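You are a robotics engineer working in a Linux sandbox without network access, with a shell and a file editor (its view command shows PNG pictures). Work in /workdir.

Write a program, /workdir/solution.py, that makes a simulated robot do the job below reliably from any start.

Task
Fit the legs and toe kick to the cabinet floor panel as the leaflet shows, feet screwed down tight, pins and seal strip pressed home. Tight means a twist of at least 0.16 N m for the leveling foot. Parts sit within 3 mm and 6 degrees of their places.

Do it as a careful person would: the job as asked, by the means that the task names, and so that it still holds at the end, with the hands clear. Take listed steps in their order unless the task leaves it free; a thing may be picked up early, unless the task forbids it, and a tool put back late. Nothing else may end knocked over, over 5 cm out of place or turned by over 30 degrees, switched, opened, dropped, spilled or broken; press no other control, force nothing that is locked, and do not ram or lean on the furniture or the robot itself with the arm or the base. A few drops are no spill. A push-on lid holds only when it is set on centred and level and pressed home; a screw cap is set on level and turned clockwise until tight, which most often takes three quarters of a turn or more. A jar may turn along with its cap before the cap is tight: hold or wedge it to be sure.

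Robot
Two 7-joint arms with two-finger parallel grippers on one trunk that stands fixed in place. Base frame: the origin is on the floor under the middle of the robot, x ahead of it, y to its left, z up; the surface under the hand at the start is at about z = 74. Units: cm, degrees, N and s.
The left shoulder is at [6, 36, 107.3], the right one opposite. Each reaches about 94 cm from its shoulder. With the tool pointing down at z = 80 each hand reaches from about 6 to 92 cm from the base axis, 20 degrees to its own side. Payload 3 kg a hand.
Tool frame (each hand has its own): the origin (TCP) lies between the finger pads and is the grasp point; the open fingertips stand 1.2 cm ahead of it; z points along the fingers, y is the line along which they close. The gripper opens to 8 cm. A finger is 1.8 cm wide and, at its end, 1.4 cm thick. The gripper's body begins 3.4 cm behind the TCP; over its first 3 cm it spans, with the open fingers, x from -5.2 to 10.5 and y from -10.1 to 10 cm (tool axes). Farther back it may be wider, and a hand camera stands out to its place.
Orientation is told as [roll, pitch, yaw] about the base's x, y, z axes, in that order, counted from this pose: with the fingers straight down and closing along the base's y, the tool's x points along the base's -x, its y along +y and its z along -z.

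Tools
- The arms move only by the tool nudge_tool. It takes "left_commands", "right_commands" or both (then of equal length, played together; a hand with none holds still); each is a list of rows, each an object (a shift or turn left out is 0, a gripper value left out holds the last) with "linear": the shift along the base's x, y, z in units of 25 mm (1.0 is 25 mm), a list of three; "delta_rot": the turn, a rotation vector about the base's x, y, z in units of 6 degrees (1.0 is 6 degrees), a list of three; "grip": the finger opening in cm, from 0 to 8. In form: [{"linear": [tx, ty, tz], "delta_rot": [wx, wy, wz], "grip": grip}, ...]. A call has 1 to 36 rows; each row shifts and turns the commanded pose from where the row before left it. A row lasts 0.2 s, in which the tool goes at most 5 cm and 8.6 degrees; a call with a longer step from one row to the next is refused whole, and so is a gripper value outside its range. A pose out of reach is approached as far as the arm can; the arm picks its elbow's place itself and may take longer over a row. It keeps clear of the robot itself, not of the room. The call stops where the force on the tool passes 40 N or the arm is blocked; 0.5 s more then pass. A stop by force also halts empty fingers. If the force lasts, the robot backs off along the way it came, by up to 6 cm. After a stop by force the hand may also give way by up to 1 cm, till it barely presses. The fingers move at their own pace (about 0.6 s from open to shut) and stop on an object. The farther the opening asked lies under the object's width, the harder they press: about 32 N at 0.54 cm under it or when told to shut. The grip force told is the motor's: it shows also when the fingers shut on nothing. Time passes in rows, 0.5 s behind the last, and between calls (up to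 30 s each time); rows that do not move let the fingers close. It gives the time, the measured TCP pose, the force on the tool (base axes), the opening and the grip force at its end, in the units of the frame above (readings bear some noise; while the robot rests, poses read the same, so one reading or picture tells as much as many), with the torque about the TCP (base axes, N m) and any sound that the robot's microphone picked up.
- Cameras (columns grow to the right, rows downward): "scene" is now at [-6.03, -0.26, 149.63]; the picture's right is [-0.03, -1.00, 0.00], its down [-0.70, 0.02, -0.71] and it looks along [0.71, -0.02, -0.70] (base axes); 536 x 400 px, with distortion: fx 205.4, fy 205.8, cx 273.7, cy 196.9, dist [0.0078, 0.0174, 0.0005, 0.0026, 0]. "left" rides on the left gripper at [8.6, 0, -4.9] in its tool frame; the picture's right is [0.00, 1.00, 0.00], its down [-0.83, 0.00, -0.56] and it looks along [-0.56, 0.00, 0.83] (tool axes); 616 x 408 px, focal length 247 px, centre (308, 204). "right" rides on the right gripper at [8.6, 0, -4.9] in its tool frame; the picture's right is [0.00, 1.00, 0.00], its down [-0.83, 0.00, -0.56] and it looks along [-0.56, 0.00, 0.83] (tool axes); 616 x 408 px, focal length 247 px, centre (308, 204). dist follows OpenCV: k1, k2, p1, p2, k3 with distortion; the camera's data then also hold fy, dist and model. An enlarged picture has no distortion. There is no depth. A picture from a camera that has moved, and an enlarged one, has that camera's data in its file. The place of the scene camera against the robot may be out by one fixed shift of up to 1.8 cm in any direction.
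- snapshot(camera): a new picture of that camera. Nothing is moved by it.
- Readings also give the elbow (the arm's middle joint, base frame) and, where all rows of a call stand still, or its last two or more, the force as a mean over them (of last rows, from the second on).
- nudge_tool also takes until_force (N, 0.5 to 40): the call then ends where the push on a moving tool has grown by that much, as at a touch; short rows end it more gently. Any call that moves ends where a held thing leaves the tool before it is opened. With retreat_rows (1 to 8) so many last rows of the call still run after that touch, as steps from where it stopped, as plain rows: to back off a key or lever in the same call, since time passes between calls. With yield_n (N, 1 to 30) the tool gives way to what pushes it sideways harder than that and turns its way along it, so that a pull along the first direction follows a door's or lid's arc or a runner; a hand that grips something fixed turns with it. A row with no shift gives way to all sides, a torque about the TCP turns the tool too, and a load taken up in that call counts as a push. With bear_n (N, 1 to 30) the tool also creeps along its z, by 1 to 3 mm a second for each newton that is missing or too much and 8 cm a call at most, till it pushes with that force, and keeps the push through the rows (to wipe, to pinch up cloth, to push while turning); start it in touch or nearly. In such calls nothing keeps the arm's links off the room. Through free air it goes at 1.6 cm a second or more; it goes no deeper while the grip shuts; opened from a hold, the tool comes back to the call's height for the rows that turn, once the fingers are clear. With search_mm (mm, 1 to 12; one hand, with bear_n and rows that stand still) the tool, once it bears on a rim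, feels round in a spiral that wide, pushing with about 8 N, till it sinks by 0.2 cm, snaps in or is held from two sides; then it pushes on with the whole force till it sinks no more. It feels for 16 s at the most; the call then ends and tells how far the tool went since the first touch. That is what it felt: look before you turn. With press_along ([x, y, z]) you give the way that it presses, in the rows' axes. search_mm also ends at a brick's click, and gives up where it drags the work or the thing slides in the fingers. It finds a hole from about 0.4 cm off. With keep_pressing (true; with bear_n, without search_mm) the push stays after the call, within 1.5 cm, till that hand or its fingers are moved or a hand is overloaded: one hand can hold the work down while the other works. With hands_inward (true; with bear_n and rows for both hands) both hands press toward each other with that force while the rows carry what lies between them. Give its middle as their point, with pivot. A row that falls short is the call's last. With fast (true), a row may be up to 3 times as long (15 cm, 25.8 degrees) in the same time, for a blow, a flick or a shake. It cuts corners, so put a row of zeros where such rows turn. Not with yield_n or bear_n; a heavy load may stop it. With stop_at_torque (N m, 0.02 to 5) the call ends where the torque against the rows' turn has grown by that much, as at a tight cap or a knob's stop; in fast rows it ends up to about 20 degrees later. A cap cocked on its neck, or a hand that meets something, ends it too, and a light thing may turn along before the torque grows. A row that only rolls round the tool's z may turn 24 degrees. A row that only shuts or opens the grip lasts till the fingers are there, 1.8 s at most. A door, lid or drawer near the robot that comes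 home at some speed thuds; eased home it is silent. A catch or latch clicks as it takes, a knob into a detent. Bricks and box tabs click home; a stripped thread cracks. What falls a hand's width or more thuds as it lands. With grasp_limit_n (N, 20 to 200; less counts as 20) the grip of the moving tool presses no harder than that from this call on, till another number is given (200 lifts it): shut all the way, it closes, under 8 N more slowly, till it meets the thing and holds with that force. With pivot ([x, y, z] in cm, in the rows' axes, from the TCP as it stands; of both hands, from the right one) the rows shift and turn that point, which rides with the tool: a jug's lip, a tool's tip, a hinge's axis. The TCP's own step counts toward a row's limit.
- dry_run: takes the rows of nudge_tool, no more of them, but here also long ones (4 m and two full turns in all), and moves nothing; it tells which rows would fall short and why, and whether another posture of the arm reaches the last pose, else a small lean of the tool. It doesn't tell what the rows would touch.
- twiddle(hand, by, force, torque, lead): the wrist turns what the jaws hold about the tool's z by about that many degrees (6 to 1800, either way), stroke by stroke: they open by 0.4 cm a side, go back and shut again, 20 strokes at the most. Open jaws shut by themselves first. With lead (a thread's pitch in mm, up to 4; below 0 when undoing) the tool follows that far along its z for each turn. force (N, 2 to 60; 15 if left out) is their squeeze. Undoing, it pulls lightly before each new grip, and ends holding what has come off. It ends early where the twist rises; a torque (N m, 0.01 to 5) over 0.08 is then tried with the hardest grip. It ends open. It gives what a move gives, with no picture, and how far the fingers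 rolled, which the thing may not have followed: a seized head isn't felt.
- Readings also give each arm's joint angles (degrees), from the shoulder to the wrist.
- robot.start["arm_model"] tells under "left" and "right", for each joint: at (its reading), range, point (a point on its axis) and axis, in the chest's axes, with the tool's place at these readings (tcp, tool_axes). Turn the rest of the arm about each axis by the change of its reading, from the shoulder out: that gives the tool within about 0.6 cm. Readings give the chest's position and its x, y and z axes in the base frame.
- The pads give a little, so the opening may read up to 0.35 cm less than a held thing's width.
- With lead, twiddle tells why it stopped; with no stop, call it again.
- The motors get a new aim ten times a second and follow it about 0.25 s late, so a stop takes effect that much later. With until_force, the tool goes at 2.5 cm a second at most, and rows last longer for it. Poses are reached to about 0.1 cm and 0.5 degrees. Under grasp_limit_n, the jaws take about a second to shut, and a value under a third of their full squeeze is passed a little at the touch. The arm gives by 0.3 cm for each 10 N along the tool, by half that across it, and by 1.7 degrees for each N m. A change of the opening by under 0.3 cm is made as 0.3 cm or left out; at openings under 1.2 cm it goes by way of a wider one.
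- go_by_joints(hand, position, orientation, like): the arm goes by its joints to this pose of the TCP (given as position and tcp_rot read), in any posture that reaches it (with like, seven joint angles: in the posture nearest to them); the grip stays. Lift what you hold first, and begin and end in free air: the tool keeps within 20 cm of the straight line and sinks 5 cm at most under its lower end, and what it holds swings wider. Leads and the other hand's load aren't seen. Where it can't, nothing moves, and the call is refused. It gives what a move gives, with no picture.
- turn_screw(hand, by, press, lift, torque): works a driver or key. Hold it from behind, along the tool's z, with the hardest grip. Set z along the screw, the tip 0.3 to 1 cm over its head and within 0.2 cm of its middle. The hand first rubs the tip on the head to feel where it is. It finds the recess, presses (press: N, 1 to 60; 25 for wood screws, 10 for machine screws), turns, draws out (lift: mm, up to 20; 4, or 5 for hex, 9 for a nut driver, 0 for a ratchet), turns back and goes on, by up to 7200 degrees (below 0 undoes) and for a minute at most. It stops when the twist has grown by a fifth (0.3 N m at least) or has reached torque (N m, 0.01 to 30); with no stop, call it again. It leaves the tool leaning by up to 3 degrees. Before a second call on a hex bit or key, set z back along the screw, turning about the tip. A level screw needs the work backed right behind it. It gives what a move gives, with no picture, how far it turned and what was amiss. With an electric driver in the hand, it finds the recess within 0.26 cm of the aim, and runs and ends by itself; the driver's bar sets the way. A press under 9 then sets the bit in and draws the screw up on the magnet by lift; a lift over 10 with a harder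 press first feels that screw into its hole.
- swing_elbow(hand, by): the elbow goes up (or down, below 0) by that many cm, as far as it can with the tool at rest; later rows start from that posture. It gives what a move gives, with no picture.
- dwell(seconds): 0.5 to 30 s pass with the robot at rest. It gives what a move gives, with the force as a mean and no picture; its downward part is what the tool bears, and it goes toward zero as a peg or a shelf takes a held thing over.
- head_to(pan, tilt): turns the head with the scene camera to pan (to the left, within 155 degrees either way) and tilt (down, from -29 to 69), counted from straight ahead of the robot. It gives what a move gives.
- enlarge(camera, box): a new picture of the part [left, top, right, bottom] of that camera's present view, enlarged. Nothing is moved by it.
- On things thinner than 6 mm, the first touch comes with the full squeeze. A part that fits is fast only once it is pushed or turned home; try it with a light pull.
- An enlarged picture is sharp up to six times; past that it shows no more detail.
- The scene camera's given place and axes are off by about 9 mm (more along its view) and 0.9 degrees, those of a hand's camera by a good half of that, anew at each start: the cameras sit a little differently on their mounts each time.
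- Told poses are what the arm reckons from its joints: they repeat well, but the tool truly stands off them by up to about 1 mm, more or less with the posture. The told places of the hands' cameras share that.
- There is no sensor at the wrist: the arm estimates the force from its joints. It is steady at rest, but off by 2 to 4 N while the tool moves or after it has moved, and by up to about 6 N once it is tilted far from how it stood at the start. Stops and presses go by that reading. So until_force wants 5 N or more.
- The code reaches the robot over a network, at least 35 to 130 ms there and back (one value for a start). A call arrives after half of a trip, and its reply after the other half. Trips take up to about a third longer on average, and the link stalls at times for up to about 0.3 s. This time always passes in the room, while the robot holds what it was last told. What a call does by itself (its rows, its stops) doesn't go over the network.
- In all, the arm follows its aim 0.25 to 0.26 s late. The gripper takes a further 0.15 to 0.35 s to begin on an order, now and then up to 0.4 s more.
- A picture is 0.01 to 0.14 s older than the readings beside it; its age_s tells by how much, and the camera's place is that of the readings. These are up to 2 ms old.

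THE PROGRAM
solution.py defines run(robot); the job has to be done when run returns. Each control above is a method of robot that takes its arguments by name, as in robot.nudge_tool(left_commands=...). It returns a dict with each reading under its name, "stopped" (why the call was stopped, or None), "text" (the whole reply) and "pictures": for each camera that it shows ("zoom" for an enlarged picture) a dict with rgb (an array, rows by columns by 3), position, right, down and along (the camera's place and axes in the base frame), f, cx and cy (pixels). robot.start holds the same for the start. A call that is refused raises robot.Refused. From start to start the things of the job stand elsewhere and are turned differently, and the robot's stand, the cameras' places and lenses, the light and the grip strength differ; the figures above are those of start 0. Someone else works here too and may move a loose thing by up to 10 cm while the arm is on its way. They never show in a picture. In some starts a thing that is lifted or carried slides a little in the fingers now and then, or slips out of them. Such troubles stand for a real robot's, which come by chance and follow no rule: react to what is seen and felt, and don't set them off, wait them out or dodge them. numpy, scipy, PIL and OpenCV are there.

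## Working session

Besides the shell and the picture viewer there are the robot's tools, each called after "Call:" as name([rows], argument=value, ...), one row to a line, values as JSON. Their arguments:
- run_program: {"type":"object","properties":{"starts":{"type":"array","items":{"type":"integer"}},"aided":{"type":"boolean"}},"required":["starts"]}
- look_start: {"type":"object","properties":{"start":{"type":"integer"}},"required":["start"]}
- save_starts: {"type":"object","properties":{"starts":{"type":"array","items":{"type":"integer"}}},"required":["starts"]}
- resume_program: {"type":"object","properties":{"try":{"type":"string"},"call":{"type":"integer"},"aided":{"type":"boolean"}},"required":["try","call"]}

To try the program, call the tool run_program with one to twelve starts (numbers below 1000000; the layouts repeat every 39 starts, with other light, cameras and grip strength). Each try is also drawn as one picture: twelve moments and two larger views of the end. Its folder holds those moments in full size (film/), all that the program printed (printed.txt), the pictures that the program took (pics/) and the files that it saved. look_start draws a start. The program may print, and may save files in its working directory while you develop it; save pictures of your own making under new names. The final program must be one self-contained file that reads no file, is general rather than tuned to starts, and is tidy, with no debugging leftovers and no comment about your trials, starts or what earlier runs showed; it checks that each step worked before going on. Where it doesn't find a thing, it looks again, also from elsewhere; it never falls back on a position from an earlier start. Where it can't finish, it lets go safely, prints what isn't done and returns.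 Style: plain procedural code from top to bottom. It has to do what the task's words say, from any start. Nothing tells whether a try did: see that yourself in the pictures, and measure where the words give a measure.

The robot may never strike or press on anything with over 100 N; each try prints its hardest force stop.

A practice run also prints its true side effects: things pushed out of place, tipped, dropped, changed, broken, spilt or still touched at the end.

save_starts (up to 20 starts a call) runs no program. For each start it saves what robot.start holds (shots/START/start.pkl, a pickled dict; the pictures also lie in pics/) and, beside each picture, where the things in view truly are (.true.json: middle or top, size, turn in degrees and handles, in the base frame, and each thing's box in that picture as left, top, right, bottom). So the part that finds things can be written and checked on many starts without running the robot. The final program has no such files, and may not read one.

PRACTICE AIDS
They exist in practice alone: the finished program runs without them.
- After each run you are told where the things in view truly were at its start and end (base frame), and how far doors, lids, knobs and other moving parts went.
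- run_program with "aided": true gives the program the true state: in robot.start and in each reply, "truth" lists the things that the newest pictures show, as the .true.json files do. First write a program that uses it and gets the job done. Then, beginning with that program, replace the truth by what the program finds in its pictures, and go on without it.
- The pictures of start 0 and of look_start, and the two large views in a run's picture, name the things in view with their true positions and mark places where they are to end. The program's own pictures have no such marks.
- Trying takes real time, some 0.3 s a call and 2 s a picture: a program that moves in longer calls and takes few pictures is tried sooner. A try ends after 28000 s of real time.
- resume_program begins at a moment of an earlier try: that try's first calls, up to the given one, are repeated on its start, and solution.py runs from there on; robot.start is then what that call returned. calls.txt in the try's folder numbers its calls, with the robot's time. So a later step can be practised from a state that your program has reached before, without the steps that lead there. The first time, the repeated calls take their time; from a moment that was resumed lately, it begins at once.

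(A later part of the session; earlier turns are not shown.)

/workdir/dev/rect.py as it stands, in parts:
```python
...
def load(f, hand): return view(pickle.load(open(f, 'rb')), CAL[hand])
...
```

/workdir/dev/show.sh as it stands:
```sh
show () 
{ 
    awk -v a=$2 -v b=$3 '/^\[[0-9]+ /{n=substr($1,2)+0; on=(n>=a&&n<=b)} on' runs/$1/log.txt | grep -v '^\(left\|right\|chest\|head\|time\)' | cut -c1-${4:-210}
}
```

```bash
cd /workdir; for s in 94 80 96 97 95 82; do echo "=== $s"; grep -E 'TROUBLE|DROPPED|found again|shove|GIVEN' runs/020_start$s/log.txt | grep -v 'test drop\|seal' | cut -c1-170 | awk '{k=$0; sub(/^\[[0-9 ]+\] /,"",k); if(k!=p) print; p=k}' | head -44; done
```

```text
=== 94
[53 157] DROPPED socket [60.69 11.84 79.25] yaw -86.9 lean 0.2
[60 171] found again socket [60.92 20.32 77.73] yaw -78.3 lean 0.1 0.722 ('leg socket', [61.2, 19.1, 78.2], -79.0, 0, [76.6, 79.9])
[158 391] DROPPED pin [64.94 12.14 79.83] yaw -27.6 lean 0.5
[177 453] found again pin [64.85 15.94 75.5 ] yaw -171.8 lean 76.2 0.549 ('leg socket', [70.0, 9.8, 76.3], -89.0, 0, [74.7, 78.0])
[177 453] shove pin left [ 68.7  16.   77.2 -90.  -15.    0.    0. ] [-2.  0.  0.]
[187 504] found again pin [65.24 15.92 74.92] yaw -103.8 lean 93.6 0.547 ('leg socket', [70.0, 9.8, 76.3], -89.0, 0, [74.7, 78.0])
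[187 504] TROUBLE the pin lies where no hand can get at it
[206 575] found again pin [65.23 15.92 74.83] yaw -152.9 lean 93.8 0.467 ('leg socket', [70.0, 9.8, 76.3], -89.0, 0, [74.7, 78.0])
[206 575] TROUBLE the pin lies where no hand can get at it
[236 688] found again pin [64.8  15.93 75.56] yaw -167.5 lean 76.8 0.432 ('locking pin', [65.1, 15.8, 74.8], -77.0, 90, [73.7, 75.8])
[236 688] shove pin left [  68.7   16.    77.3 -150.   -10.6   10.6    0. ] [-2.  0.  0.]
[270 836] found again pin [65.27 15.97 74.9 ] yaw 153.9 lean 94.8 0.437 ('locking pin', [65.1, 15.8, 74.8], -77.0, 90, [73.7, 75.8])
[270 836] TROUBLE the pin lies where no hand can get at it
[307 972] found again pin [64.8  15.96 75.59] yaw -148.2 lean 76.3 0.407 ('locking pin', [65.1, 15.8, 74.8], -77.0, 90, [73.7, 75.8])
[307 972] shove pin left [ 68.6  16.   76.2 -90.    0.   -0.    0. ] [-2.  0.  0.]
[318 1022] found again pin [64.02 15.95 74.74] yaw -117.4 lean 92.6 0.539 ('leg socket', [70.0, 9.8, 76.3], -89.0, 0, [74.7, 78.0])
[323 1048] TROUBLE the pin did not come to lie between the fingers
[324 1050] GIVEN UP pin 1
[350 1097] DROPPED pin [70.   -6.84 80.69] yaw -29.0 lean 0.1
[357 1111] found again pin [68.89 -0.08 77.13] yaw -1.4 lean 179.0 0.685 ('locking pin', [69.0, -0.1, 77.3], 42.0, 180, [75.8, 78.7])
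[379 1166] found again pin [63.84  0.37 76.58] yaw 1.7 lean 91.1 0.752 ('locking pin', [64.1, 0.5, 76.6], 139.0, 90, [75.8, 77.3])
[395 1208] found again pin [63.59  1.04 76.57] yaw -74.5 lean 90.8 0.74 ('locking pin', [63.9, 0.9, 76.6], -121.0, 90, [75.5, 77.6])
[400 1230] TROUBLE the left hand did not get where it was sent (None)
[418 1269] found again pin [63.88 -0.2  76.52] yaw 129.4 lean 90.7 0.713 ('locking pin', [64.0, 0.0, 76.6], -1.0, 90, [75.5, 77.6])
[449 1348] DROPPED leg [79.25  7.22 79.79] yaw -7.5 lean 0.2
[474 1481] found again leg [84.18 18.3  75.46] yaw -5.9 lean 88.2 0.528 ('cabinet leg', [85.3, 21.7, 75.5], 162.0, 90, [73.6, 77.5])
[490 1533] found again leg [60.62 -2.16 77.46] yaw -52.6 lean 90.5 0.756 ('cabinet leg', [63.5, 0.1, 77.3], 129.0, 90, [75.4, 79.3])
[507 1585] TROUBLE the leg is not where it was
[514 1600] found again leg [84.44 27.84 73.92] yaw 86.7 lean 0.1 0.551 ('cabinet leg', [84.5, 27.8, 77.6], -93.0, 0, [74.0, 81.2])
[565 1714] DROPPED clip [69.76 10.94 85.36] yaw 0.1 lean 0.3
[580 1778] found again clip [71.32  4.72 77.9 ] yaw -10.2 lean 89.6 0.535 ('toe kick clip', [71.7, 2.9, 77.6], 170.0, 90, [74.7, 80.6])
[597 1846] found again clip [61.04 -5.6  75.82] yaw 0.5 lean 0.6 0.621 ('toe kick clip', [61.7, -5.7, 77.5], -89.0, 0, [75.8, 79.2])
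[647 2076] DROPPED foot [ 59.72 -42.01  87.34] yaw -2.8 lean 0.2
[654 2088] found again foot [ 59.52 -43.04  76.65] yaw -5.2 lean 0.4 0.751 ('leveling foot', [59.6, -43.2, 76.3], -84.0, 0, [74.6, 78.0])
[676 2239] DROPPED foot [59.07 -8.24 87.31] yaw 28.3 lean 0.1
[683 2252] found again foot [ 61.52 -16.54  76.02] yaw 25.8 lean 0.7 0.766 ('leg socket', [70.0, -10.3, 76.3], 88.0, 0, [74.7, 78.0])
[683 2252] TROUBLE the foot lies where no hand can get at it
[690 2290] found again foot [ 61.59 -16.57  76.04] yaw -2.4 lean 0.3 0.743 ('leg socket', [70.0, -10.3, 76.3], 88.0, 0, [74.7, 78.0])
[690 2290] TROUBLE the foot lies where no hand can get at it
[697 2325] found again foot [ 61.59 -16.56  76.05] yaw -1.4 lean 0.6 0.695 ('leg socket', [70.0, -10.3, 76.3], 88.0, 0, [74.7, 78.0])
[697 2325] TROUBLE the foot lies where no hand can get at it
[704 2356] found again foot [ 61.61 -16.56  76.05] yaw -2.9 lean 0.3 0.658 ('leg socket', [70.0, -10.3, 76.3], 88.0, 0, [74.7, 78.0])
[704 2356] TROUBLE the foot lies where no hand can get at it
[711 2390] found again foot [ 61.61 -16.53  77.44] yaw -1.1 lean 178.9 0.518 ('cabinet leg', [69.9, -11.5, 79.9], 87.0, 0, [76.3, 83.5])
=== 80
[93 231] DROPPED socket [69.92 11.06 78.7 ] yaw -90.7 lean 0.3
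[100 244] found again socket [69.83 12.79 76.93] yaw -91.5 lean 0.3 0.766 ('leg socket', [69.7, 11.7, 77.5], -91.0, 0, [75.8, 79.1])
[164 392] DROPPED pin [68.74 17.34 79.89] yaw -8.8 lean 0.2
[171 406] found again pin [71.02 23.54 77.88] yaw -0.3 lean 179.6 0.755 ('locking pin', [76.0, 33.9, 76.3], -93.0, 0, [74.8, 77.8])
[193 463] found again pin [64.3   0.3  76.62] yaw -51.2 lean 91.8 0.81 ('cabinet floor panel', [62.3, 0.1, 74.9], -90.0, 0, [74.0, 75.8])
[248 571] DROPPED pin [73.62 19.32 80.66] yaw -25.8 lean 0.3
[255 584] found again pin [73.81 25.64 77.92] yaw 1.3 lean 178.9 0.685 ('locking pin', [73.7, 25.7, 78.1], 54.0, 180, [76.6, 79.5])
[268 613] TROUBLE the pin did not come to lie between the fingers
[275 626] found again pin [73.79 25.62 77.9 ] yaw -1.5 lean 179.9 0.695 ('locking pin', [73.6, 25.7, 78.1], 55.0, 180, [76.6, 79.5])
[297 681] found again pin [62.73 -0.7  76.51] yaw 177.9 lean 90.8 0.721 ('locking pin', [62.5, -0.9, 76.5], -24.0, 90, [75.6, 77.4])
[313 730] found again pin [63.06 -0.06 76.58] yaw -93.3 lean 89.9 0.775 ('locking pin', [63.2, 0.0, 76.5], 89.0, 90, [75.6, 77.4])
[340 795] DROPPED leg [76.55  3.68 79.66] yaw 9.3 lean 0.1
[347 808] found again leg [80.03 11.4  73.99] yaw 14.0 lean 0.5 0.68 ('cabinet leg', [79.9, 11.4, 77.6], -76.0, 0, [74.0, 81.2])
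[413 952] DROPPED clip [ 75.35 -28.06  85.23] yaw 27.9 lean 0.1
[420 962] found again clip [ 75.7  -34.17  74.1 ] yaw 34.9 lean 0.8 0.69 ('toe kick clip', [76.2, -33.8, 75.7], -55.0, 0, [74.0, 77.4])
[455 1062] DROPPED foot [ 64.56 -11.08  87.21] yaw 14.4 lean 0.3
[468 1106] found again foot [41.64 17.21 88.1 ] yaw 49.5 lean 105.1 0.716 ('cabinet leg', [52.9, 11.3, 79.9], -89.0, 0, [76.3, 83.5])
[471 1142] TROUBLE the foot is not where it was
[494 1232] found again foot [42.17 16.38 88.81] yaw 50.2 lean 105.7 0.72 ('cabinet leg', [52.9, 11.3, 79.9], -89.0, 0, [76.3, 83.5])
[507 1270] TROUBLE the foot is not where it was
[530 1366] found again foot [41.54 18.   87.03] yaw 48.4 lean 106.3 0.737 ('cabinet leg', [52.9, 11.3, 79.9], -89.0, 0, [76.3, 83.5])
[543 1399] TROUBLE the foot is not where it was
[567 1496] found again foot [41.21 18.87 86.34] yaw 51.3 lean 105.7 0.72 ('cabinet leg', [52.9, 11.3, 79.9], -89.0, 0, [76.3, 83.5])
[578 1532] TROUBLE the foot is not where it was
[600 1613] found again foot [40.14 19.77 87.01] yaw 42.9 lean 104.9 0.723 ('cabinet leg', [52.9, 11.3, 79.9], -89.0, 0, [76.3, 83.5])
[613 1643] TROUBLE the foot is not where it was
[636 1730] found again foot [40.55 19.93 85.95] yaw 43.3 lean 105.3 0.734 ('cabinet leg', [52.9, 11.3, 79.9], -89.0, 0, [76.3, 83.5])
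[640 1761] TROUBLE the foot is not where it was
[663 1845] found again foot [40.95 18.39 87.45] yaw 51.6 lean 105.5 0.73 ('cabinet leg', [52.9, 11.3, 79.9], -89.0, 0, [76.3, 83.5])
[666 1870] TROUBLE the foot is not where it was
[667 1871] GIVEN UP foot 2
[691 2014] TROUBLE the right hand did not get where it was sent (None)
[703 2037] found again foot [63.55 -0.01 77.79] yaw 2.8 lean 1.3 0.732 ('cabinet floor panel', [62.3, 0.1, 74.9], -90.0, 0, [74.0, 75.8])
[712 2072] TROUBLE the right hand did not get where it was sent (None)
[724 2095] found again foot [ 78.74 -36.02  75.96] yaw -62.9 lean 0.5 0.697 ('leveling foot', [78.7, -35.9, 75.7], -127.0, 0, [74.0, 77.4])
[733 2120] TROUBLE the right hand did not get where it was sent (None)
[745 2146] found again foot [ 78.55 -36.09  76.01] yaw 2.9 lean 0.3 0.707 ('leveling foot', [78.5, -36.0, 75.7], -126.0, 0, [74.0, 77.4])
[754 2172] TROUBLE the right hand did not get where it was sent (None)
[766 2197] found again foot [ 78.5  -36.13  76.  ] yaw 2.1 lean 0.3 0.673 ('leveling foot', [78.4, -36.0, 75.7], -132.0, 0, [74.0, 77.4])
[775 2225] TROUBLE the right hand did not get where it was sent (None)
[787 2250] found again foot [ 78.48 -36.15  76.03] yaw -8.1 lean 0.6 0.704 ('leveling foot', [78.4, -36.1, 75.7], -135.0, 0, [74.0, 77.4])
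[796 2276] TROUBLE the right hand did not get where it was sent (None)
[808 2296] found again foot [61.45  0.5  77.73] yaw 177.4 lean 52.8 0.741 ('cabinet floor panel', [62.3, 0.1, 74.9], -90.0, 0, [74.0, 75.8])
[844 2474] DROPPED foot [ 64.88 -39.96  87.24] yaw 2.4 lean 0.2
=== 96
[93 229] DROPPED socket [69.87 11.13 78.68] yaw -89.5 lean 0.1
[100 242] found again socket [69.91 11.09 75.89] yaw -92.0 lean 0.1 0.762 ('leg socket', [70.1, 9.9, 76.3], -93.0, 0, [74.7, 78.0])
[122 311] DROPPED pin [60.89 13.27 80.45] yaw -8.1 lean 0.3
[173 446] TROUBLE the pin was not found again
[480 1279] GIVEN UP pin 0
[487 1293] DROPPED pin [53.   -7.71 79.87] yaw -59.9 lean 0.1
[494 1306] found again pin [56.74 -1.38 77.57] yaw -60.3 lean 0.2 0.833 ('cabinet floor panel', [62.6, -0.1, 74.9], -90.0, 0, [74.0, 75.8])
[574 1452] DROPPED leg [74.1  15.53 79.71] yaw -0.9 lean 0.4
[581 1464] found again leg [81.   23.65 75.59] yaw -50.0 lean 90.4 0.621 ('cabinet leg', [84.0, 26.0, 75.5], 131.0, 90, [73.6, 77.5])
[597 1521] found again leg [60.    1.15 77.37] yaw -106.4 lean 90.1 0.778 ('cabinet leg', [63.7, 0.1, 77.3], 74.0, 90, [75.4, 79.3])
[624 1603] TROUBLE the left hand did not get where it was sent (None)
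[636 1624] found again leg [63.45  0.05 75.71] yaw 30.4 lean 0.4 0.697 ('cabinet leg', [63.7, 0.0, 79.4], -61.0, 0, [75.8, 83.0])
[645 1657] TROUBLE the left hand did not get where it was sent (None)
[657 1678] found again leg [63.42 -0.1  75.72] yaw 18.9 lean 0.3 0.697 ('cabinet leg', [63.6, -0.1, 79.4], -71.0, 0, [75.8, 83.0])
[666 1707] TROUBLE the left hand did not get where it was sent (None)
[678 1727] found again leg [63.61  0.02 75.72] yaw 27.3 lean 0.4 0.717 ('cabinet leg', [63.8, 0.0, 79.4], -63.0, 0, [75.8, 83.0])
[687 1762] TROUBLE the left hand did not get where it was sent (None)
[699 1784] found again leg [63.53 -0.01 75.73] yaw 27.7 lean 0.4 0.699 ('cabinet leg', [63.7, 0.0, 79.4], -63.0, 0, [75.8, 83.0])
[708 1817] TROUBLE the left hand did not get where it was sent (None)
[720 1838] found again leg [63.52  0.02 75.71] yaw 29.3 lean 0.4 0.702 ('cabinet leg', [63.7, 0.0, 79.4], -62.0, 0, [75.8, 83.0])
[729 1871] TROUBLE the left hand did not get where it was sent (None)
[741 1891] found again leg [63.51  0.01 75.73] yaw 29.6 lean 0.3 0.692 ('cabinet leg', [63.7, 0.0, 79.4], -61.0, 0, [75.8, 83.0])
[750 1921] TROUBLE the left hand did not get where it was sent (None)
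[762 1942] found again leg [63.59  0.02 75.7 ] yaw 27.8 lean 0.4 0.701 ('cabinet leg', [63.8, 0.0, 79.4], -62.0, 0, [75.8, 83.0])
[771 1980] TROUBLE the left hand did not get where it was sent (None)
[783 2000] found again leg [63.58 -0.02 75.72] yaw 27.3 lean 0.4 0.687 ('cabinet leg', [63.8, 0.0, 79.4], -63.0, 0, [75.8, 83.0])
[792 2028] TROUBLE the left hand did not get where it was sent (None)
[804 2049] found again leg [63.46 -0.1  75.71] yaw 25.4 lean 0.4 0.697 ('cabinet leg', [63.7, -0.2, 79.4], -67.0, 0, [75.8, 83.0])
[813 2083] TROUBLE the left hand did not get where it was sent (None)
=== 97
[67 185] DROPPED socket [64.21 -6.75 80.08] yaw 99.4 lean 0.4
[74 199] found again socket [63.74  1.03 76.93] yaw 126.0 lean 0.6 0.663 ('leg socket', [63.0, 2.2, 77.4], 127.0, 0, [75.8, 79.1])
[175 414] DROPPED pin [72.64 20.73 81.85] yaw -16.0 lean 0.5
[182 427] found again pin [75.07 31.53 78.33] yaw -19.2 lean 1.7 0.747 ('locking pin', [75.0, 31.8, 78.1], -97.0, 0, [76.6, 79.6])
[184 440] TROUBLE the pin is not where it was
[191 453] found again pin [71.37 38.01 77.34] yaw 71.8 lean 86.2 0.605 ('locking pin', [71.4, 38.0, 77.4], -144.0, 90, [76.3, 78.4])
[218 515] DROPPED pin [69.83 -7.51 83.57] yaw -44.5 lean 0.5
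[225 529] found again pin [70.7  -1.34 77.52] yaw -7.6 lean 0.6 0.79 ('locking pin', [70.6, -1.1, 77.3], -129.0, 0, [75.8, 78.7])
[265 608] DROPPED leg [74.84 15.06 79.67] yaw 81.3 lean 0.4
[272 619] found again leg [82.38 20.4  73.99] yaw 67.4 lean 0.7 0.533 ('cabinet leg', [82.3, 20.6, 77.6], -111.0, 0, [74.0, 81.2])
[325 741] DROPPED clip [72.2  -2.45 85.22] yaw 4.0 lean 0.3
[332 752] found again clip [86.74 -6.42 74.16] yaw -111.7 lean 1.0 0.716 ('toe kick clip', [86.5, -6.8, 75.7], 157.0, 0, [74.0, 77.4])
[340 797] TROUBLE the clip did not come to lie between the fingers
[347 813] found again clip [86.78 -6.41 74.14] yaw -112.8 lean 0.8 0.698 ('toe kick clip', [86.5, -6.8, 75.7], 157.0, 0, [74.0, 77.4])
[355 858] TROUBLE the clip did not come to lie between the fingers
[362 874] found again clip [86.81 -6.43 74.12] yaw -112.6 lean 0.7 0.641 ('toe kick clip', [86.5, -6.8, 75.7], 157.0, 0, [74.0, 77.4])
[370 919] TROUBLE the clip did not come to lie between the fingers
[377 936] found again clip [86.82 -6.44 74.12] yaw -112.6 lean 0.7 0.599 ('toe kick clip', [86.5, -6.8, 75.7], 157.0, 0, [74.0, 77.4])
[385 980] TROUBLE the clip did not come to lie between the fingers
[392 997] found again clip [86.83 -6.41 74.09] yaw -112.4 lean 1.0 0.559 ('toe kick clip', [86.5, -6.8, 75.7], 157.0, 0, [74.0, 77.4])
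[409 1062] found again clip [63.3   0.41 75.9 ] yaw -60.4 lean 0.6 0.581 ('toe kick clip', [63.5, 0.0, 77.5], -150.0, 0, [75.8, 79.2])
[444 1160] DROPPED foot [ 63.66 -24.32  87.28] yaw 4.8 lean 0.3
[451 1172] found again foot [ 62.22 -32.69  78.73] yaw 2.4 lean 0.9 0.706 ('leveling foot', [62.2, -32.6, 78.3], -86.0, 0, [76.6, 80.0])
[488 1448] DROPPED foot [ 69.18 -30.5   87.2 ] yaw 2.9 lean 0.6
[495 1460] found again foot [ 70.38 -33.71  76.69] yaw -2.6 lean 0.4 0.745 ('toe kick board', [73.3, -22.2, 78.7], -1.0, 0, [74.6, 82.9])
=== 95
[68 180] DROPPED socket [59.97 10.96 79.04] yaw 165.9 lean 0.5
[75 193] found again socket [58.21 16.73 75.28] yaw -158.0 lean 31.2 0.729 ('leg socket', [57.1, 16.6, 75.5], -158.0, 32, [72.2, 78.8])
[137 341] DROPPED pin [63.14 15.3  80.81] yaw 15.2 lean 0.3
[144 355] found again pin [72.34 25.09 77.36] yaw -4.6 lean 89.1 0.715 ('cabinet leg', [81.0, 26.2, 77.6], -121.0, 0, [74.0, 81.2])
[146 369] TROUBLE the pin is not where it was
[153 382] found again pin [64.72 25.3  77.41] yaw 89.1 lean 91.1 0.603 ('locking pin', [73.1, 34.1, 76.3], -87.0, 0, [74.8, 77.8])
[215 484] DROPPED pin [53.13 -7.65 79.92] yaw -44.1 lean 0.3
[222 497] found again pin [55.04 -4.07 77.5 ] yaw -2.0 lean 0.6 0.837 ('leg socket', [53.2, -10.1, 76.3], 88.0, 0, [74.7, 78.0])
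[332 695] DROPPED leg [72.71 23.4  79.61] yaw 7.3 lean 0.0
[339 711] found again leg [82.65 27.65 75.62] yaw 100.3 lean 90.3 0.663 ('cabinet leg', [86.5, 28.2, 75.5], -81.0, 90, [73.6, 77.5])
[356 774] found again leg [62.24  3.43 77.42] yaw 20.6 lean 90.8 0.753 ('cabinet leg', [63.4, 0.0, 77.3], -163.0, 90, [75.4, 79.3])
[379 848] DROPPED clip [70.21 11.25 85.4 ] yaw 0.5 lean 0.1
[387 868] found again clip [70.52  6.95 76.72] yaw 7.7 lean 26.5 0.624 ('toe kick clip', [71.5, 6.4, 78.1], -87.0, 26, [75.3, 81.0])
[425 972] DROPPED foot [ 59.7  -28.31  87.24] yaw 1.3 lean 0.6
[432 984] found again foot [ 58.01 -34.97  76.65] yaw 1.8 lean 0.4 0.751 ('leveling foot', [58.2, -35.0, 76.3], -89.0, 0, [74.6, 78.0])
[484 1384] DROPPED foot [ 65.2  -39.79  87.29] yaw 1.5 lean 0.4
[491 1395] found again foot [ 66.54 -42.97  76.66] yaw -0.8 lean 0.8 0.759 ('toe kick board', [70.0, -22.6, 78.7], 2.0, 0, [74.6, 82.9])
=== 82
[109 262] DROPPED socket [68.9  15.55 80.06] yaw -174.6 lean 0.3
[116 274] found again socket [68.51 21.27 77.74] yaw -154.8 lean 0.3 0.774 ('leg socket', [67.6, 20.7, 78.2], -155.0, 0, [76.6, 79.9])
[137 341] DROPPED pin [52.61  7.37 79.95] yaw -43.3 lean 0.4
[144 354] found again pin [58.15 10.14 77.15] yaw 4.0 lean 179.7 0.728 ('leg socket', [52.7, 9.9, 76.3], -91.0, 0, [74.7, 78.0])
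[166 410] found again pin [63.73 -0.82 76.61] yaw 174.3 lean 89.5 0.771 ('cabinet floor panel', [62.4, 0.0, 74.9], -89.0, 0, [74.0, 75.8])
[197 478] DROPPED pin [53.14 -7.71 79.91] yaw -73.2 lean 0.3
[204 492] found again pin [58.48 -0.08 77.08] yaw 2.9 lean 179.8 0.711 ('cabinet floor panel', [62.4, 0.0, 74.9], -89.0, 0, [74.0, 75.8])
[226 550] found again pin [64.19 -0.01 76.55] yaw 67.9 lean 91.5 0.787 ('cabinet floor panel', [62.4, 0.0, 74.9], -89.0, 0, [74.0, 75.8])
[338 751] DROPPED leg [77.35 18.55 79.64] yaw 60.1 lean 3.3
[345 767] found again leg [85.53 19.54 75.59] yaw 129.9 lean 90.6 0.645 ('cabinet leg', [83.0, 17.0, 75.5], -48.0, 90, [73.6, 77.5])
[382 869] DROPPED clip [ 76.66 -42.26  85.27] yaw 3.5 lean 0.7
[389 884] found again clip [ 76.97 -43.2   74.05] yaw 3.8 lean 0.4 0.661 ('toe kick clip', [77.7, -43.3, 75.7], -86.0, 0, [74.0, 77.4])
[410 960] DROPPED foot [ 62.26 -18.87  87.25] yaw 10.1 lean 0.5
[429 1050] found again foot [ 71.62 -26.79  76.34] yaw 9.0 lean 87.9 0.48 ('leveling foot', [71.7, -27.3, 76.4], -179.0, 90, [73.9, 78.9])
[447 1124] found again foot [63.51  0.25 77.78] yaw -53.6 lean 52.8 0.666 ('leveling foot', [63.4, 0.2, 77.5], 73.0, 53, [74.2, 80.8])
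[486 1259] TROUBLE the foot did not go into its place
[493 1281] found again foot [60.02  0.52 77.77] yaw 131.5 lean 52.5 0.608 ('leveling foot', [60.3, 0.3, 77.5], 50.0, 53, [73.8, 81.3])
[520 1433] DROPPED foot [ 69.59 -11.98  87.14] yaw 29.1 lean 0.3
[527 1443] found again foot [ 64.18 -12.18  77.8 ] yaw -92.1 lean 53.2 0.674 ('leveling foot', [64.2, -12.1, 77.5], -177.0, 53, [73.8, 81.2])
[527 1443] shove foot right [ 64.1 -16.9  79.8  -0.    0.   -0.    0. ] [ 0. 10.  0.]
[537 1495] found again foot [64.77 -4.52 77.75] yaw -104.0 lean 54.0 0.708 ('leveling foot', [64.9, -4.4, 77.5], 158.0, 53, [73.8, 81.2])
```

```bash
cd /workdir; . dev/show.sh; show 020_start96 597 626 330 | grep -v 'stage one\|view '; echo ...; show 020_start80 684 692 330 | grep -v 'stage one\|view '
```

```text
[597 1521] refit work by [-0.104  0.109 -0.043] [-0. -0. -0.] score 0.533
[597 1521] search leg 19 [('[60.    1.15 77.37] yaw -106.4 lean 90.1', 0.78), ('[67.03 -0.84 77.34] yaw 87.2 lean 89.1', 0.54), ('[68.61 -1.31 77.33] yaw 85.8 lean 89.3', 0.52), ('[61.87  0.6  77.46] yaw -108.0 lean 90.9', 0.38)]
[597 1521] found again leg [60.    1.15 77.37] yaw -106.4 lean 90.1 0.778 ('cabinet leg', [63.7, 0.1, 77.3], 74.0, 90, [75.4, 79.3])
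[597 1521] choose leg right cost 3.994 [ 63.3   0.2  78.1 164.    9.7  33.8  -0. ] [ 69.   11.   79.7 195.6  14.8 -53.    0. ] open 4.6 at [-0.71 -0.19  3.42]
[598 1548]     . l 21  [ 47.92  37.88 103.04] [-0.2 -0.2  0.2] F [-2.1  2.1  1.3] g 8.01 0.1 
[599 1548] dry every row is in reach
[600 1556]     . r 35  [63.29  0.25 82.65] [  0.3 -35.1 163.6] F [-0.6  1.7 -0.9] g 4.55 0.0 
[601 1556] refit leg by [-0.033 -0.07   0.038] [ 0.7 -0.1 -0.9] score 0.725
[602 1558]     . r 3 {'until_force': 12} [63.31  0.12 79.73] [ -1.  -35.1 164. ] F [-0.8  0.9 -1.7] g 4.55 0.0 
[603 1559]     . r 4 {'until_force': 10} [63.21  0.08 78.12] [ -1.  -35.2 164. ] F [-0.6 -0.8 -1.5] g 4.55 0.1 
[604 1560]     . r 1  [63.2   0.09 78.11] [ -1.  -35.1 164. ] F [-0.4 -0.7 -1.4] g 3.02 45.4 
[605 1562]     . r 4  [63.15  0.09 80.55] [ -1.  -35.2 164. ] F [ 0.8  0.5 -1.8] g 3.02 45.1 
[606 1566]     . r 18  [69.04 11.01 83.07] [   0.6   55.1 -163.8] F [-0.4  0.6  0.7] g 3.02 45.0 
[607 1566] held leg by [ 0.107  0.036 -0.074] [-0.1  0.5  0.3] score 0.845
[607 1566] refit work by [ 0.015 -0.074 -0.189] [ 0.   0.  -0.9] score 0.608
[608 1568]     . r 2 {'until_force': 12} [69.19 10.88 81.61] [   0.6   54.7 -164.3] F [-1.3  0.9 -0.6] g 3.02 45.1 
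[609 1569]     . r 2 {'until_force': 10} [69.23 10.86 81.16] [   0.6   54.5 -164.4] F [-2.7  0.   0.3] g 3.02 44.5 
[610 1571]     . r 9 {'until_force': 9} [69.23 10.87 79.47] [   0.4   54.8 -164.5] F [-1.5  0.1  6.4] g 3.02 44.8 
[610 1571] lowered [ 0.033 -0.01   0.163] [ 0.3 -0.1  0.2]
[611 1573]     . r 1  [69.23 10.87 79.47] [   0.4   54.8 -164.5] F [-0.6  1.2  1.7] g 3.9 0.1 
[612 1574]     . r 5  [69.16 10.82 83.66] [   0.4   54.7 -164.5] F [-0.6  0.4 -0.3] g 3.9 0.0 
[613 1574] refit work by [ 0.035 -0.021 -0.01 ] [ 0. -0.  0.] score 0.523
[613 1574] in place leg 2 [-0.01  0.04 -0.2 ] yaw 90.2 lean 0.2 score 0.637 ('cabinet leg', [70.0, 11.1, 79.9], 180.0, 0, [76.3, 83.5])
[613 1574] CHECKPOINT leg1_0 call 613
[613 1574] choose leg left cost 0.066 [84.1 33.3 80.2 14.6  0.  -0.   0. ] [ 52.8 -11.3  82.2  -0.4   0.   -0.    0. ] open 4.6 at [0.  0.  6.2]
[614 1583]     . r 36  [ 51.37 -30.51 102.95] [-2.3 -8.1 30.6] F [-1.   1.  -0.2] g 3.9 0.1 
[615 1585]     . r 6  [ 48.01 -38.11 102.99] [ 0.5 -0.3  0.1] F [0.7 1.5 0.1] g 3.9 0.1 
[616 1590]     . l 21  [84.18 33.29 84.72] [ 0.2  0.3 14.1] F [-0.8  1.9  0.8] g 4.6 0.1 
[617 1590] refit leg by [ 0.019 -0.133 -0.035] [ 0.1 -0.2 -2.2] score 0.519
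[618 1592]     . l 4 {'until_force': 12} [84.11 33.12 81.78] [ 0.  -0.5 12.6] F [-0.7 -1.1 -0.4] g 4.6 0.1 
[619 1593]     . l 4 {'until_force': 10} [84.04 33.16 80.04] [ 0.  -0.4 12.6] F [1.1 0.  1.5] g 4.6 0.0 
[620 1595]     . l 1  [84.04 33.17 80.05] [ 0.  -0.5 12.6] F [ 1.2 -0.2  1.4] g 3.2 44.9 
[621 1596]     . l 4  [84.09 33.21 82.46] [ 0.  -0.4 12.7] F [ 0.5 -0.7 -0.3] g 3.2 45.6 
[622 1601]     . l 25  [55.09 -7.92 90.28] [ 0.2 -0.3  0.6] F [-0.5 -0.4  0.9] g 3.2 45.4 {'left hand out of reach, approached as far as the arm can': 'row 21 (row 21: joint 1 at its end (1 is at the shoulder); short by 0.7 cm and 0.0 degrees)'}
[623 1602]     . l 7  [55.13 -7.96 90.1 ] [ 0.2 -0.3  0.7] F [-0.4 -0.5  0.2] g 3.2 44.9 {'left hand out of reach, approached as far as the arm can': 'row 1 (row 1: joint 1 at its end (1 is at the shoulder); short by 0.7 cm and 0.0 degrees)'}
[624 1603]     . l 7  [55.   -7.97 89.97] [ 0.2 -0.4  1.1] F [-0.8  1.1 -0.1] g 3.2 44.9 {'left hand out of reach, approached as far as the arm can': 'row 1 (row 1: joint 1 at its end (1 is at the shoulder); short by 0.7 cm and 0.0 degrees)'}
[624 1603] TROUBLE the left hand did not get where it was sent (None)
[625 1604]     . l 2 {'until_force': 15} [55.   -7.97 91.94] [ 0.2 -0.3  1.1] F [ 0.2 -0.8 -0.1] g 3.2 45.0 
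[626 1607]     . l 11  [63.5  -0.13 84.11] [ 0.2 -0.4 30.1] F [-1.4 -0.7  0. ] g 3.2 45.0 
...
[684 2001] refit foot by [-0.037 -0.039 -0.043] [-0.3  0.  -0.3] score 0.7
[685 2003]     . r 3 {'until_force': 12} [ 67.49 -35.15  79.58] [-0.4  0.2 55.3] F [ 0.1 -0.6  4.1] g 6.16 0.0 {'stops so far': '1, the hardest at 40 N'}
[686 2005]     . r 4 {'until_force': 10} [ 67.46 -35.08  78.01] [-0.4  0.2 55.3] F [ 0.3 -0.4  4.1] g 6.16 0.1 {'stops so far': '1, the hardest at 40 N'}
[687 2006]     . r 1  [ 67.46 -35.09  78.02] [-0.4  0.2 55.3] F [ 0.4 -0.3  4.4] g 4.67 31.9 {'stops so far': '1, the hardest at 40 N'}
[688 2008]     . r 4  [ 67.46 -35.09  80.5 ] [-0.4  0.3 55.3] F [-0.6 -0.7 -0.1] g 4.67 32.1 {'stops so far': '1, the hardest at 40 N'}
[689 2012]     . r 21  [53.53  8.88 88.55] [ -0.2  -0.5 102.3] F [-0.1 -3.1  3.3] g 4.67 32.4 {'right hand out of reach, approached as far as the arm can': 'row 20 (row 20: joint 1 at its end (1 is at the shoulder); short by 1.3 cm and 1.0 degrees)', 'stops so far': '1, the hardest at 40 N'}
[690 2013]     . r 3  [53.56  8.84 88.58] [ -0.2  -0.5 102.2] F [-0.1 -3.1  3.2] g 4.67 31.4 {'right hand out of reach, approached as far as the arm can': 'row 1 (row 1: joint 1 at its end (1 is at the shoulder); short by 0.8 cm and 1.0 degrees)', 'stops so far': '1, the hardest at 40 N'}
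[691 2014]     . r 3  [53.56  8.84 88.58] [ -0.2  -0.5 102.2] F [ 0.  -3.1  3.6] g 4.67 32.3 {'right hand out of reach, approached as far as the arm can': 'row 1 (row 1: joint 1 at its end (1 is at the shoulder); short by 0.8 cm and 1.0 degrees)', 'stops so far': '1, the hardest at 40 N'}
[691 2014] TROUBLE the right hand did not get where it was sent (None)
[692 2015]     . r 2 {'until_force': 15} [53.55  8.83 90.58] [ -0.2  -0.5 102.2] F [-0.3 -1.8  1.2] g 4.67 32.2 {'stops so far': '1, the hardest at 40 N'}
```

```bash
cd /workdir; ls runs/020_start96 | grep -v '^v[0-9]\|^cp_' ; sed -n 620,624p runs/020_start96/calls.txt | cut -c1-300; python3 - <<'E'
import pickle,numpy as np
d=pickle.load(open('/workdir/shots/%s/start.pkl'%sorted(__import__('os').listdir('/workdir/shots'))[0],'rb'))
m=d['arm_model']
for h in ('left','right'):
    print(h)
    for k,v in m[h].items(): print('  ',k,v)
E
grep -h 'go_by_joints' -r runs/*/calls.txt | wc -l
```

```text
calls.txt
film
film.png
log.txt
pics
printed.txt
solution.py
620 1594.8 s nudge_tool
621 1596.2 s nudge_tool
622 1601.2 s nudge_tool
623 1601.9 s nudge_tool
624 1602.7 s nudge_tool
left
   at [3.44, -33.15, 2.23, 149.33, 1.44, 63.92, 4.62]
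   range [[-164.0, 164.0], [-99.0, 99.0], [-164.0, 164.0], [6.0, 174.0], [-164.0, 164.0], [-33.0, 179.0], [-209.0, 119.0]]
   point [[6.0, 36.0, 0.0], [6.0, 36.0, 0.0], [-11.25, 37.04, 26.46], [-4.38, 36.3, 30.96], [33.57, 32.98, 21.42], [33.57, 32.98, 21.42], [42.32, 32.25, 10.7]]
   axis [[0.0, 0.0, -1.0], [0.06, 0.9982, 0.0], [0.5459, -0.0328, -0.8372], [0.0925, 0.9955, 0.0213], [-0.8943, 0.0736, 0.4413], [0.0815, 0.9967, -0.0012], [0.002, 0.001, 1.0]]
   slides [False, False, False, False, False, False, False]
   tcp [42.3, 32.24, 0.7]
   tool_axes [[-1.0, 0.0009, 0.002], [0.0008, 1.0, -0.001], [-0.002, -0.001, -1.0]]
right
   at [16.98, 19.07, 4.97, 91.01, -1.76, 69.96, 22.29]
   range [[-164.0, 164.0], [-99.0, 99.0], [-164.0, 164.0], [6.0, 174.0], [-164.0, 164.0], [-33.0, 179.0], [-209.0, 119.0]]
   point [[6.0, -36.0, 0.0], [6.0, -36.0, 0.0], [15.88, -32.98, 29.87], [23.1, -30.03, 27.18], [59.19, -15.52, 21.79], [59.19, -15.52, 21.79], [67.34, -12.19, 11.1]]
   axis [[0.0, 0.0, 1.0], [-0.292, 0.9564, 0.0], [0.3125, 0.0954, 0.9451], [-0.3692, 0.9289, 0.0283], [0.8696, 0.3561, -0.3421], [-0.3792, 0.9253, -0.0006], [0.0008, -0.0003, -1.0]]
   slides [False, False, False, False, False, False, False]
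   tcp [67.35, -12.19, 1.1]
   tool_axes [[-1.0, 0.0002, -0.0008], [0.0002, 1.0, -0.0003], [0.0008, -0.0003, -1.0]]
2
```

```bash
cd /workdir; grep -h 'panel view' runs/020_start96/log.txt runs/020_start80/log.txt | cut -c1-150; grep -c 'joint 1 at its end' runs/01[89]*/log.txt runs/020*/log.txt | grep -v ':0'; grep -ho 'joint [0-9] at its end\|the arm is stretched\|would touch[a-z ]*\|too near[a-z ]*' runs/01[89]*/log.txt runs/020*/log.txt | sort | uniq -c; grep -h 'dry ' runs/01[89]*/log.txt runs/020*/log.txt | grep -v 'every row' | cut -c1-300 | head
```

```text
[5 8] panel view 45 0 0.68 [30.3 33.   2.3 91.8 -1.4 55.  78.2]
[7 12] panel view 0 -18 0.76 [ 31.3  18.5   0.6 125.2 -26.3  22.8  54.8]
[9 16] panel view -70 0 0.73 [  7.8  29.   16.7  98.9 -10.   53.6 -41.7]
[11 19] panel view -95 30 0.73 [ 29.8  52.1  10.7  57.  -33.3  89.3 -51.2]
[13 23] panel view -160 28 0.72 [ 14.2  28.7  18.9 102.6 -49.3  41.3 -94.8]
[15 25] panel view -160 0 0.83 [   6.5   52.5   27.4   62.5  -23.1   70.2 -127.8]
[28 79] panel view 45 0 0.73 [28.7 38.7  7.4 82.3 -5.2 59.4 82.1]
[30 82] panel view 0 -18 0.74 [ 29.   21.8   6.  120.3 -29.   25.4  59.1]
[32 86] panel view -70 0 0.77 [  6.   32.7  22.7  94.5 -14.5  55.6 -36.3]
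[34 89] panel view -95 30 0.68 [ 30.8  56.8  15.   49.6 -36.3  93.9 -50. ]
[36 93] panel view -160 28 0.72 [ 12.2  33.4  25.6  96.7 -52.4  46.6 -92.7]
[38 95] panel view -160 0 0.83 [   8.6   58.6   32.5   53.3  -28.4   74.4 -124.8]
[5 10] panel view 45 0 0.7 [33.1 32.4  3.9 92.2 -2.6 55.4 82.9]
[7 13] panel view 0 -18 0.76 [ 33.9  17.7   2.1 125.7 -28.   24.4  60.3]
[9 17] panel view -70 0 0.74 [  9.9  27.3  17.9 102.2 -10.1  52.2 -37.9]
[11 20] panel view -95 30 0.72 [ 32.   51.6  12.2  57.8 -33.2  91.  -48.3]
[13 24] panel view -160 28 0.72 [ 16.4  27.9  20.3 103.8 -49.7  42.8 -91.5]
[15 26] panel view -160 0 0.81 [   7.1   49.1   28.8   69.   -23.3   67.3 -123.8]
[28 81] panel view 45 0 0.69 [26.1 30.9  9.4 95.2 -5.9 54.2 82.9]
[30 84] panel view 0 -18 0.75 [ 26.1  16.4   8.  127.8 -30.7  23.9  60.5]
[32 88] panel view -70 0 0.75 [  3.7  26.2  22.5 105.  -12.6  51.1 -38.1]
[34 90] panel view -95 30 0.69 [ 27.2  48.4  16.6  64.2 -36.2  88.9 -47. ]
[36 94] panel view -160 28 0.71 [  8.8  26.7  26.4 106.8 -53.1  42.4 -90.6]
[38 97] panel view -160 0 0.8 [   1.4   48.3   33.8   72.7  -26.8   66.7 -123.8]
runs/020_start80/log.txt:40
runs/020_start94/log.txt:40
runs/020_start96/log.txt:30
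    110 joint 1 at its end
      5 joint 6 at its end
      5 the arm is stretched
[154 384] dry left hand would fall short: row 8, 9, 10, 11, 12, 13, 14, 15, 16, 17, 18, 19, 20, 21, 22, 23, 24, 25, 26, 27, 28, 29, 30, 31, 32 (row 8: the arm would meet the other arm; short by 6.4 cm and 8.0 degrees; no clear posture reaches the last pose from here)
[155 384] dry left hand would fall short: row 8, 9, 10, 11, 12, 13, 14, 15, 16, 17, 18, 19, 20, 21, 22, 23, 24, 25, 26, 27, 28, 29, 30, 31, 32 (row 8: the arm would meet the other arm; short by 6.4 cm and 6.0 degrees; no clear posture reaches the last pose from here)
[156 384] dry left hand would fall short: row 8, 9, 10, 11, 12, 13, 14, 15, 16, 17, 18, 19, 20, 21, 22, 23, 24, 25, 26, 27, 28, 29, 30, 31, 32 (row 8: the arm would meet the other arm; short by 6.4 cm and 10.0 degrees; no clear posture reaches the last pose from here)
[157 384] dry left hand would fall short: row 8, 9, 10, 11, 12, 13, 14, 15, 16, 17, 18, 19, 20, 21, 22, 23, 24, 25, 26, 27, 28, 29, 30, 31, 32 (row 8: the arm would meet the other arm; short by 6.4 cm and 4.0 degrees; no clear posture reaches the last pose from here)
[158 384] dry left hand would fall short: row 8, 9, 10, 11, 12, 13, 14, 15, 16, 17, 18, 19, 20, 21, 22, 23, 24, 25, 26, 27, 28, 29, 30, 31, 32 (row 8: the arm would meet the other arm; short by 6.4 cm and 12.0 degrees; no clear posture reaches the last pose from here)
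[159 384] dry left hand would fall short: row 8, 9, 10, 11, 12, 13, 14, 15, 16, 17, 18, 19, 20, 21, 22, 23, 24, 25, 26, 27, 28, 29, 30, 31, 32 (row 8: the arm would meet the other arm; short by 5.5 cm and 7.0 degrees; no clear posture reaches the last pose from here)
[239 494] dry right hand would fall short: row 6, 7, 8, 9, 10, 11, 12, 13, 14, 15, 16, 17, 18, 19, 20, 21, 22, 23, 24, 25, 26, 27, 28, 29, 30, 31, 32 (row 6: the arm would meet the other arm; short by 3.7 cm and 5.0 degrees; another posture of the arm reaches the last pose)
[256 539] dry right hand would fall short: row 6, 7, 8, 9, 10, 11, 12, 13, 14, 15, 16, 17, 18, 19, 20, 21, 22, 23, 24, 25, 26, 27, 28, 29, 30, 31, 32 (row 6: the arm would meet the other arm; short by 4.2 cm and 15.0 degrees; another posture of the arm reaches the last pose)
[273 586] dry right hand would fall short: row 7, 8, 9, 10, 11, 12, 13, 14, 15, 16, 17, 18, 19, 20, 21, 22, 23, 24, 25, 26, 27, 28, 29, 30, 31, 32 (row 7: the arm would meet the other arm; short by 5.7 cm and 8.0 degrees; no clear posture reaches the last pose from here; it does with the tool turned
[495 1232] dry right hand would fall short: row 19, 20, 21, 22, 23, 24, 25, 26, 27, 28, 29, 30, 31, 32 (row 19: joint 1, 2 at its end (1 is at the shoulder); short by 1.2 cm and 6.0 degrees; another posture of the arm reaches the last pose)
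```

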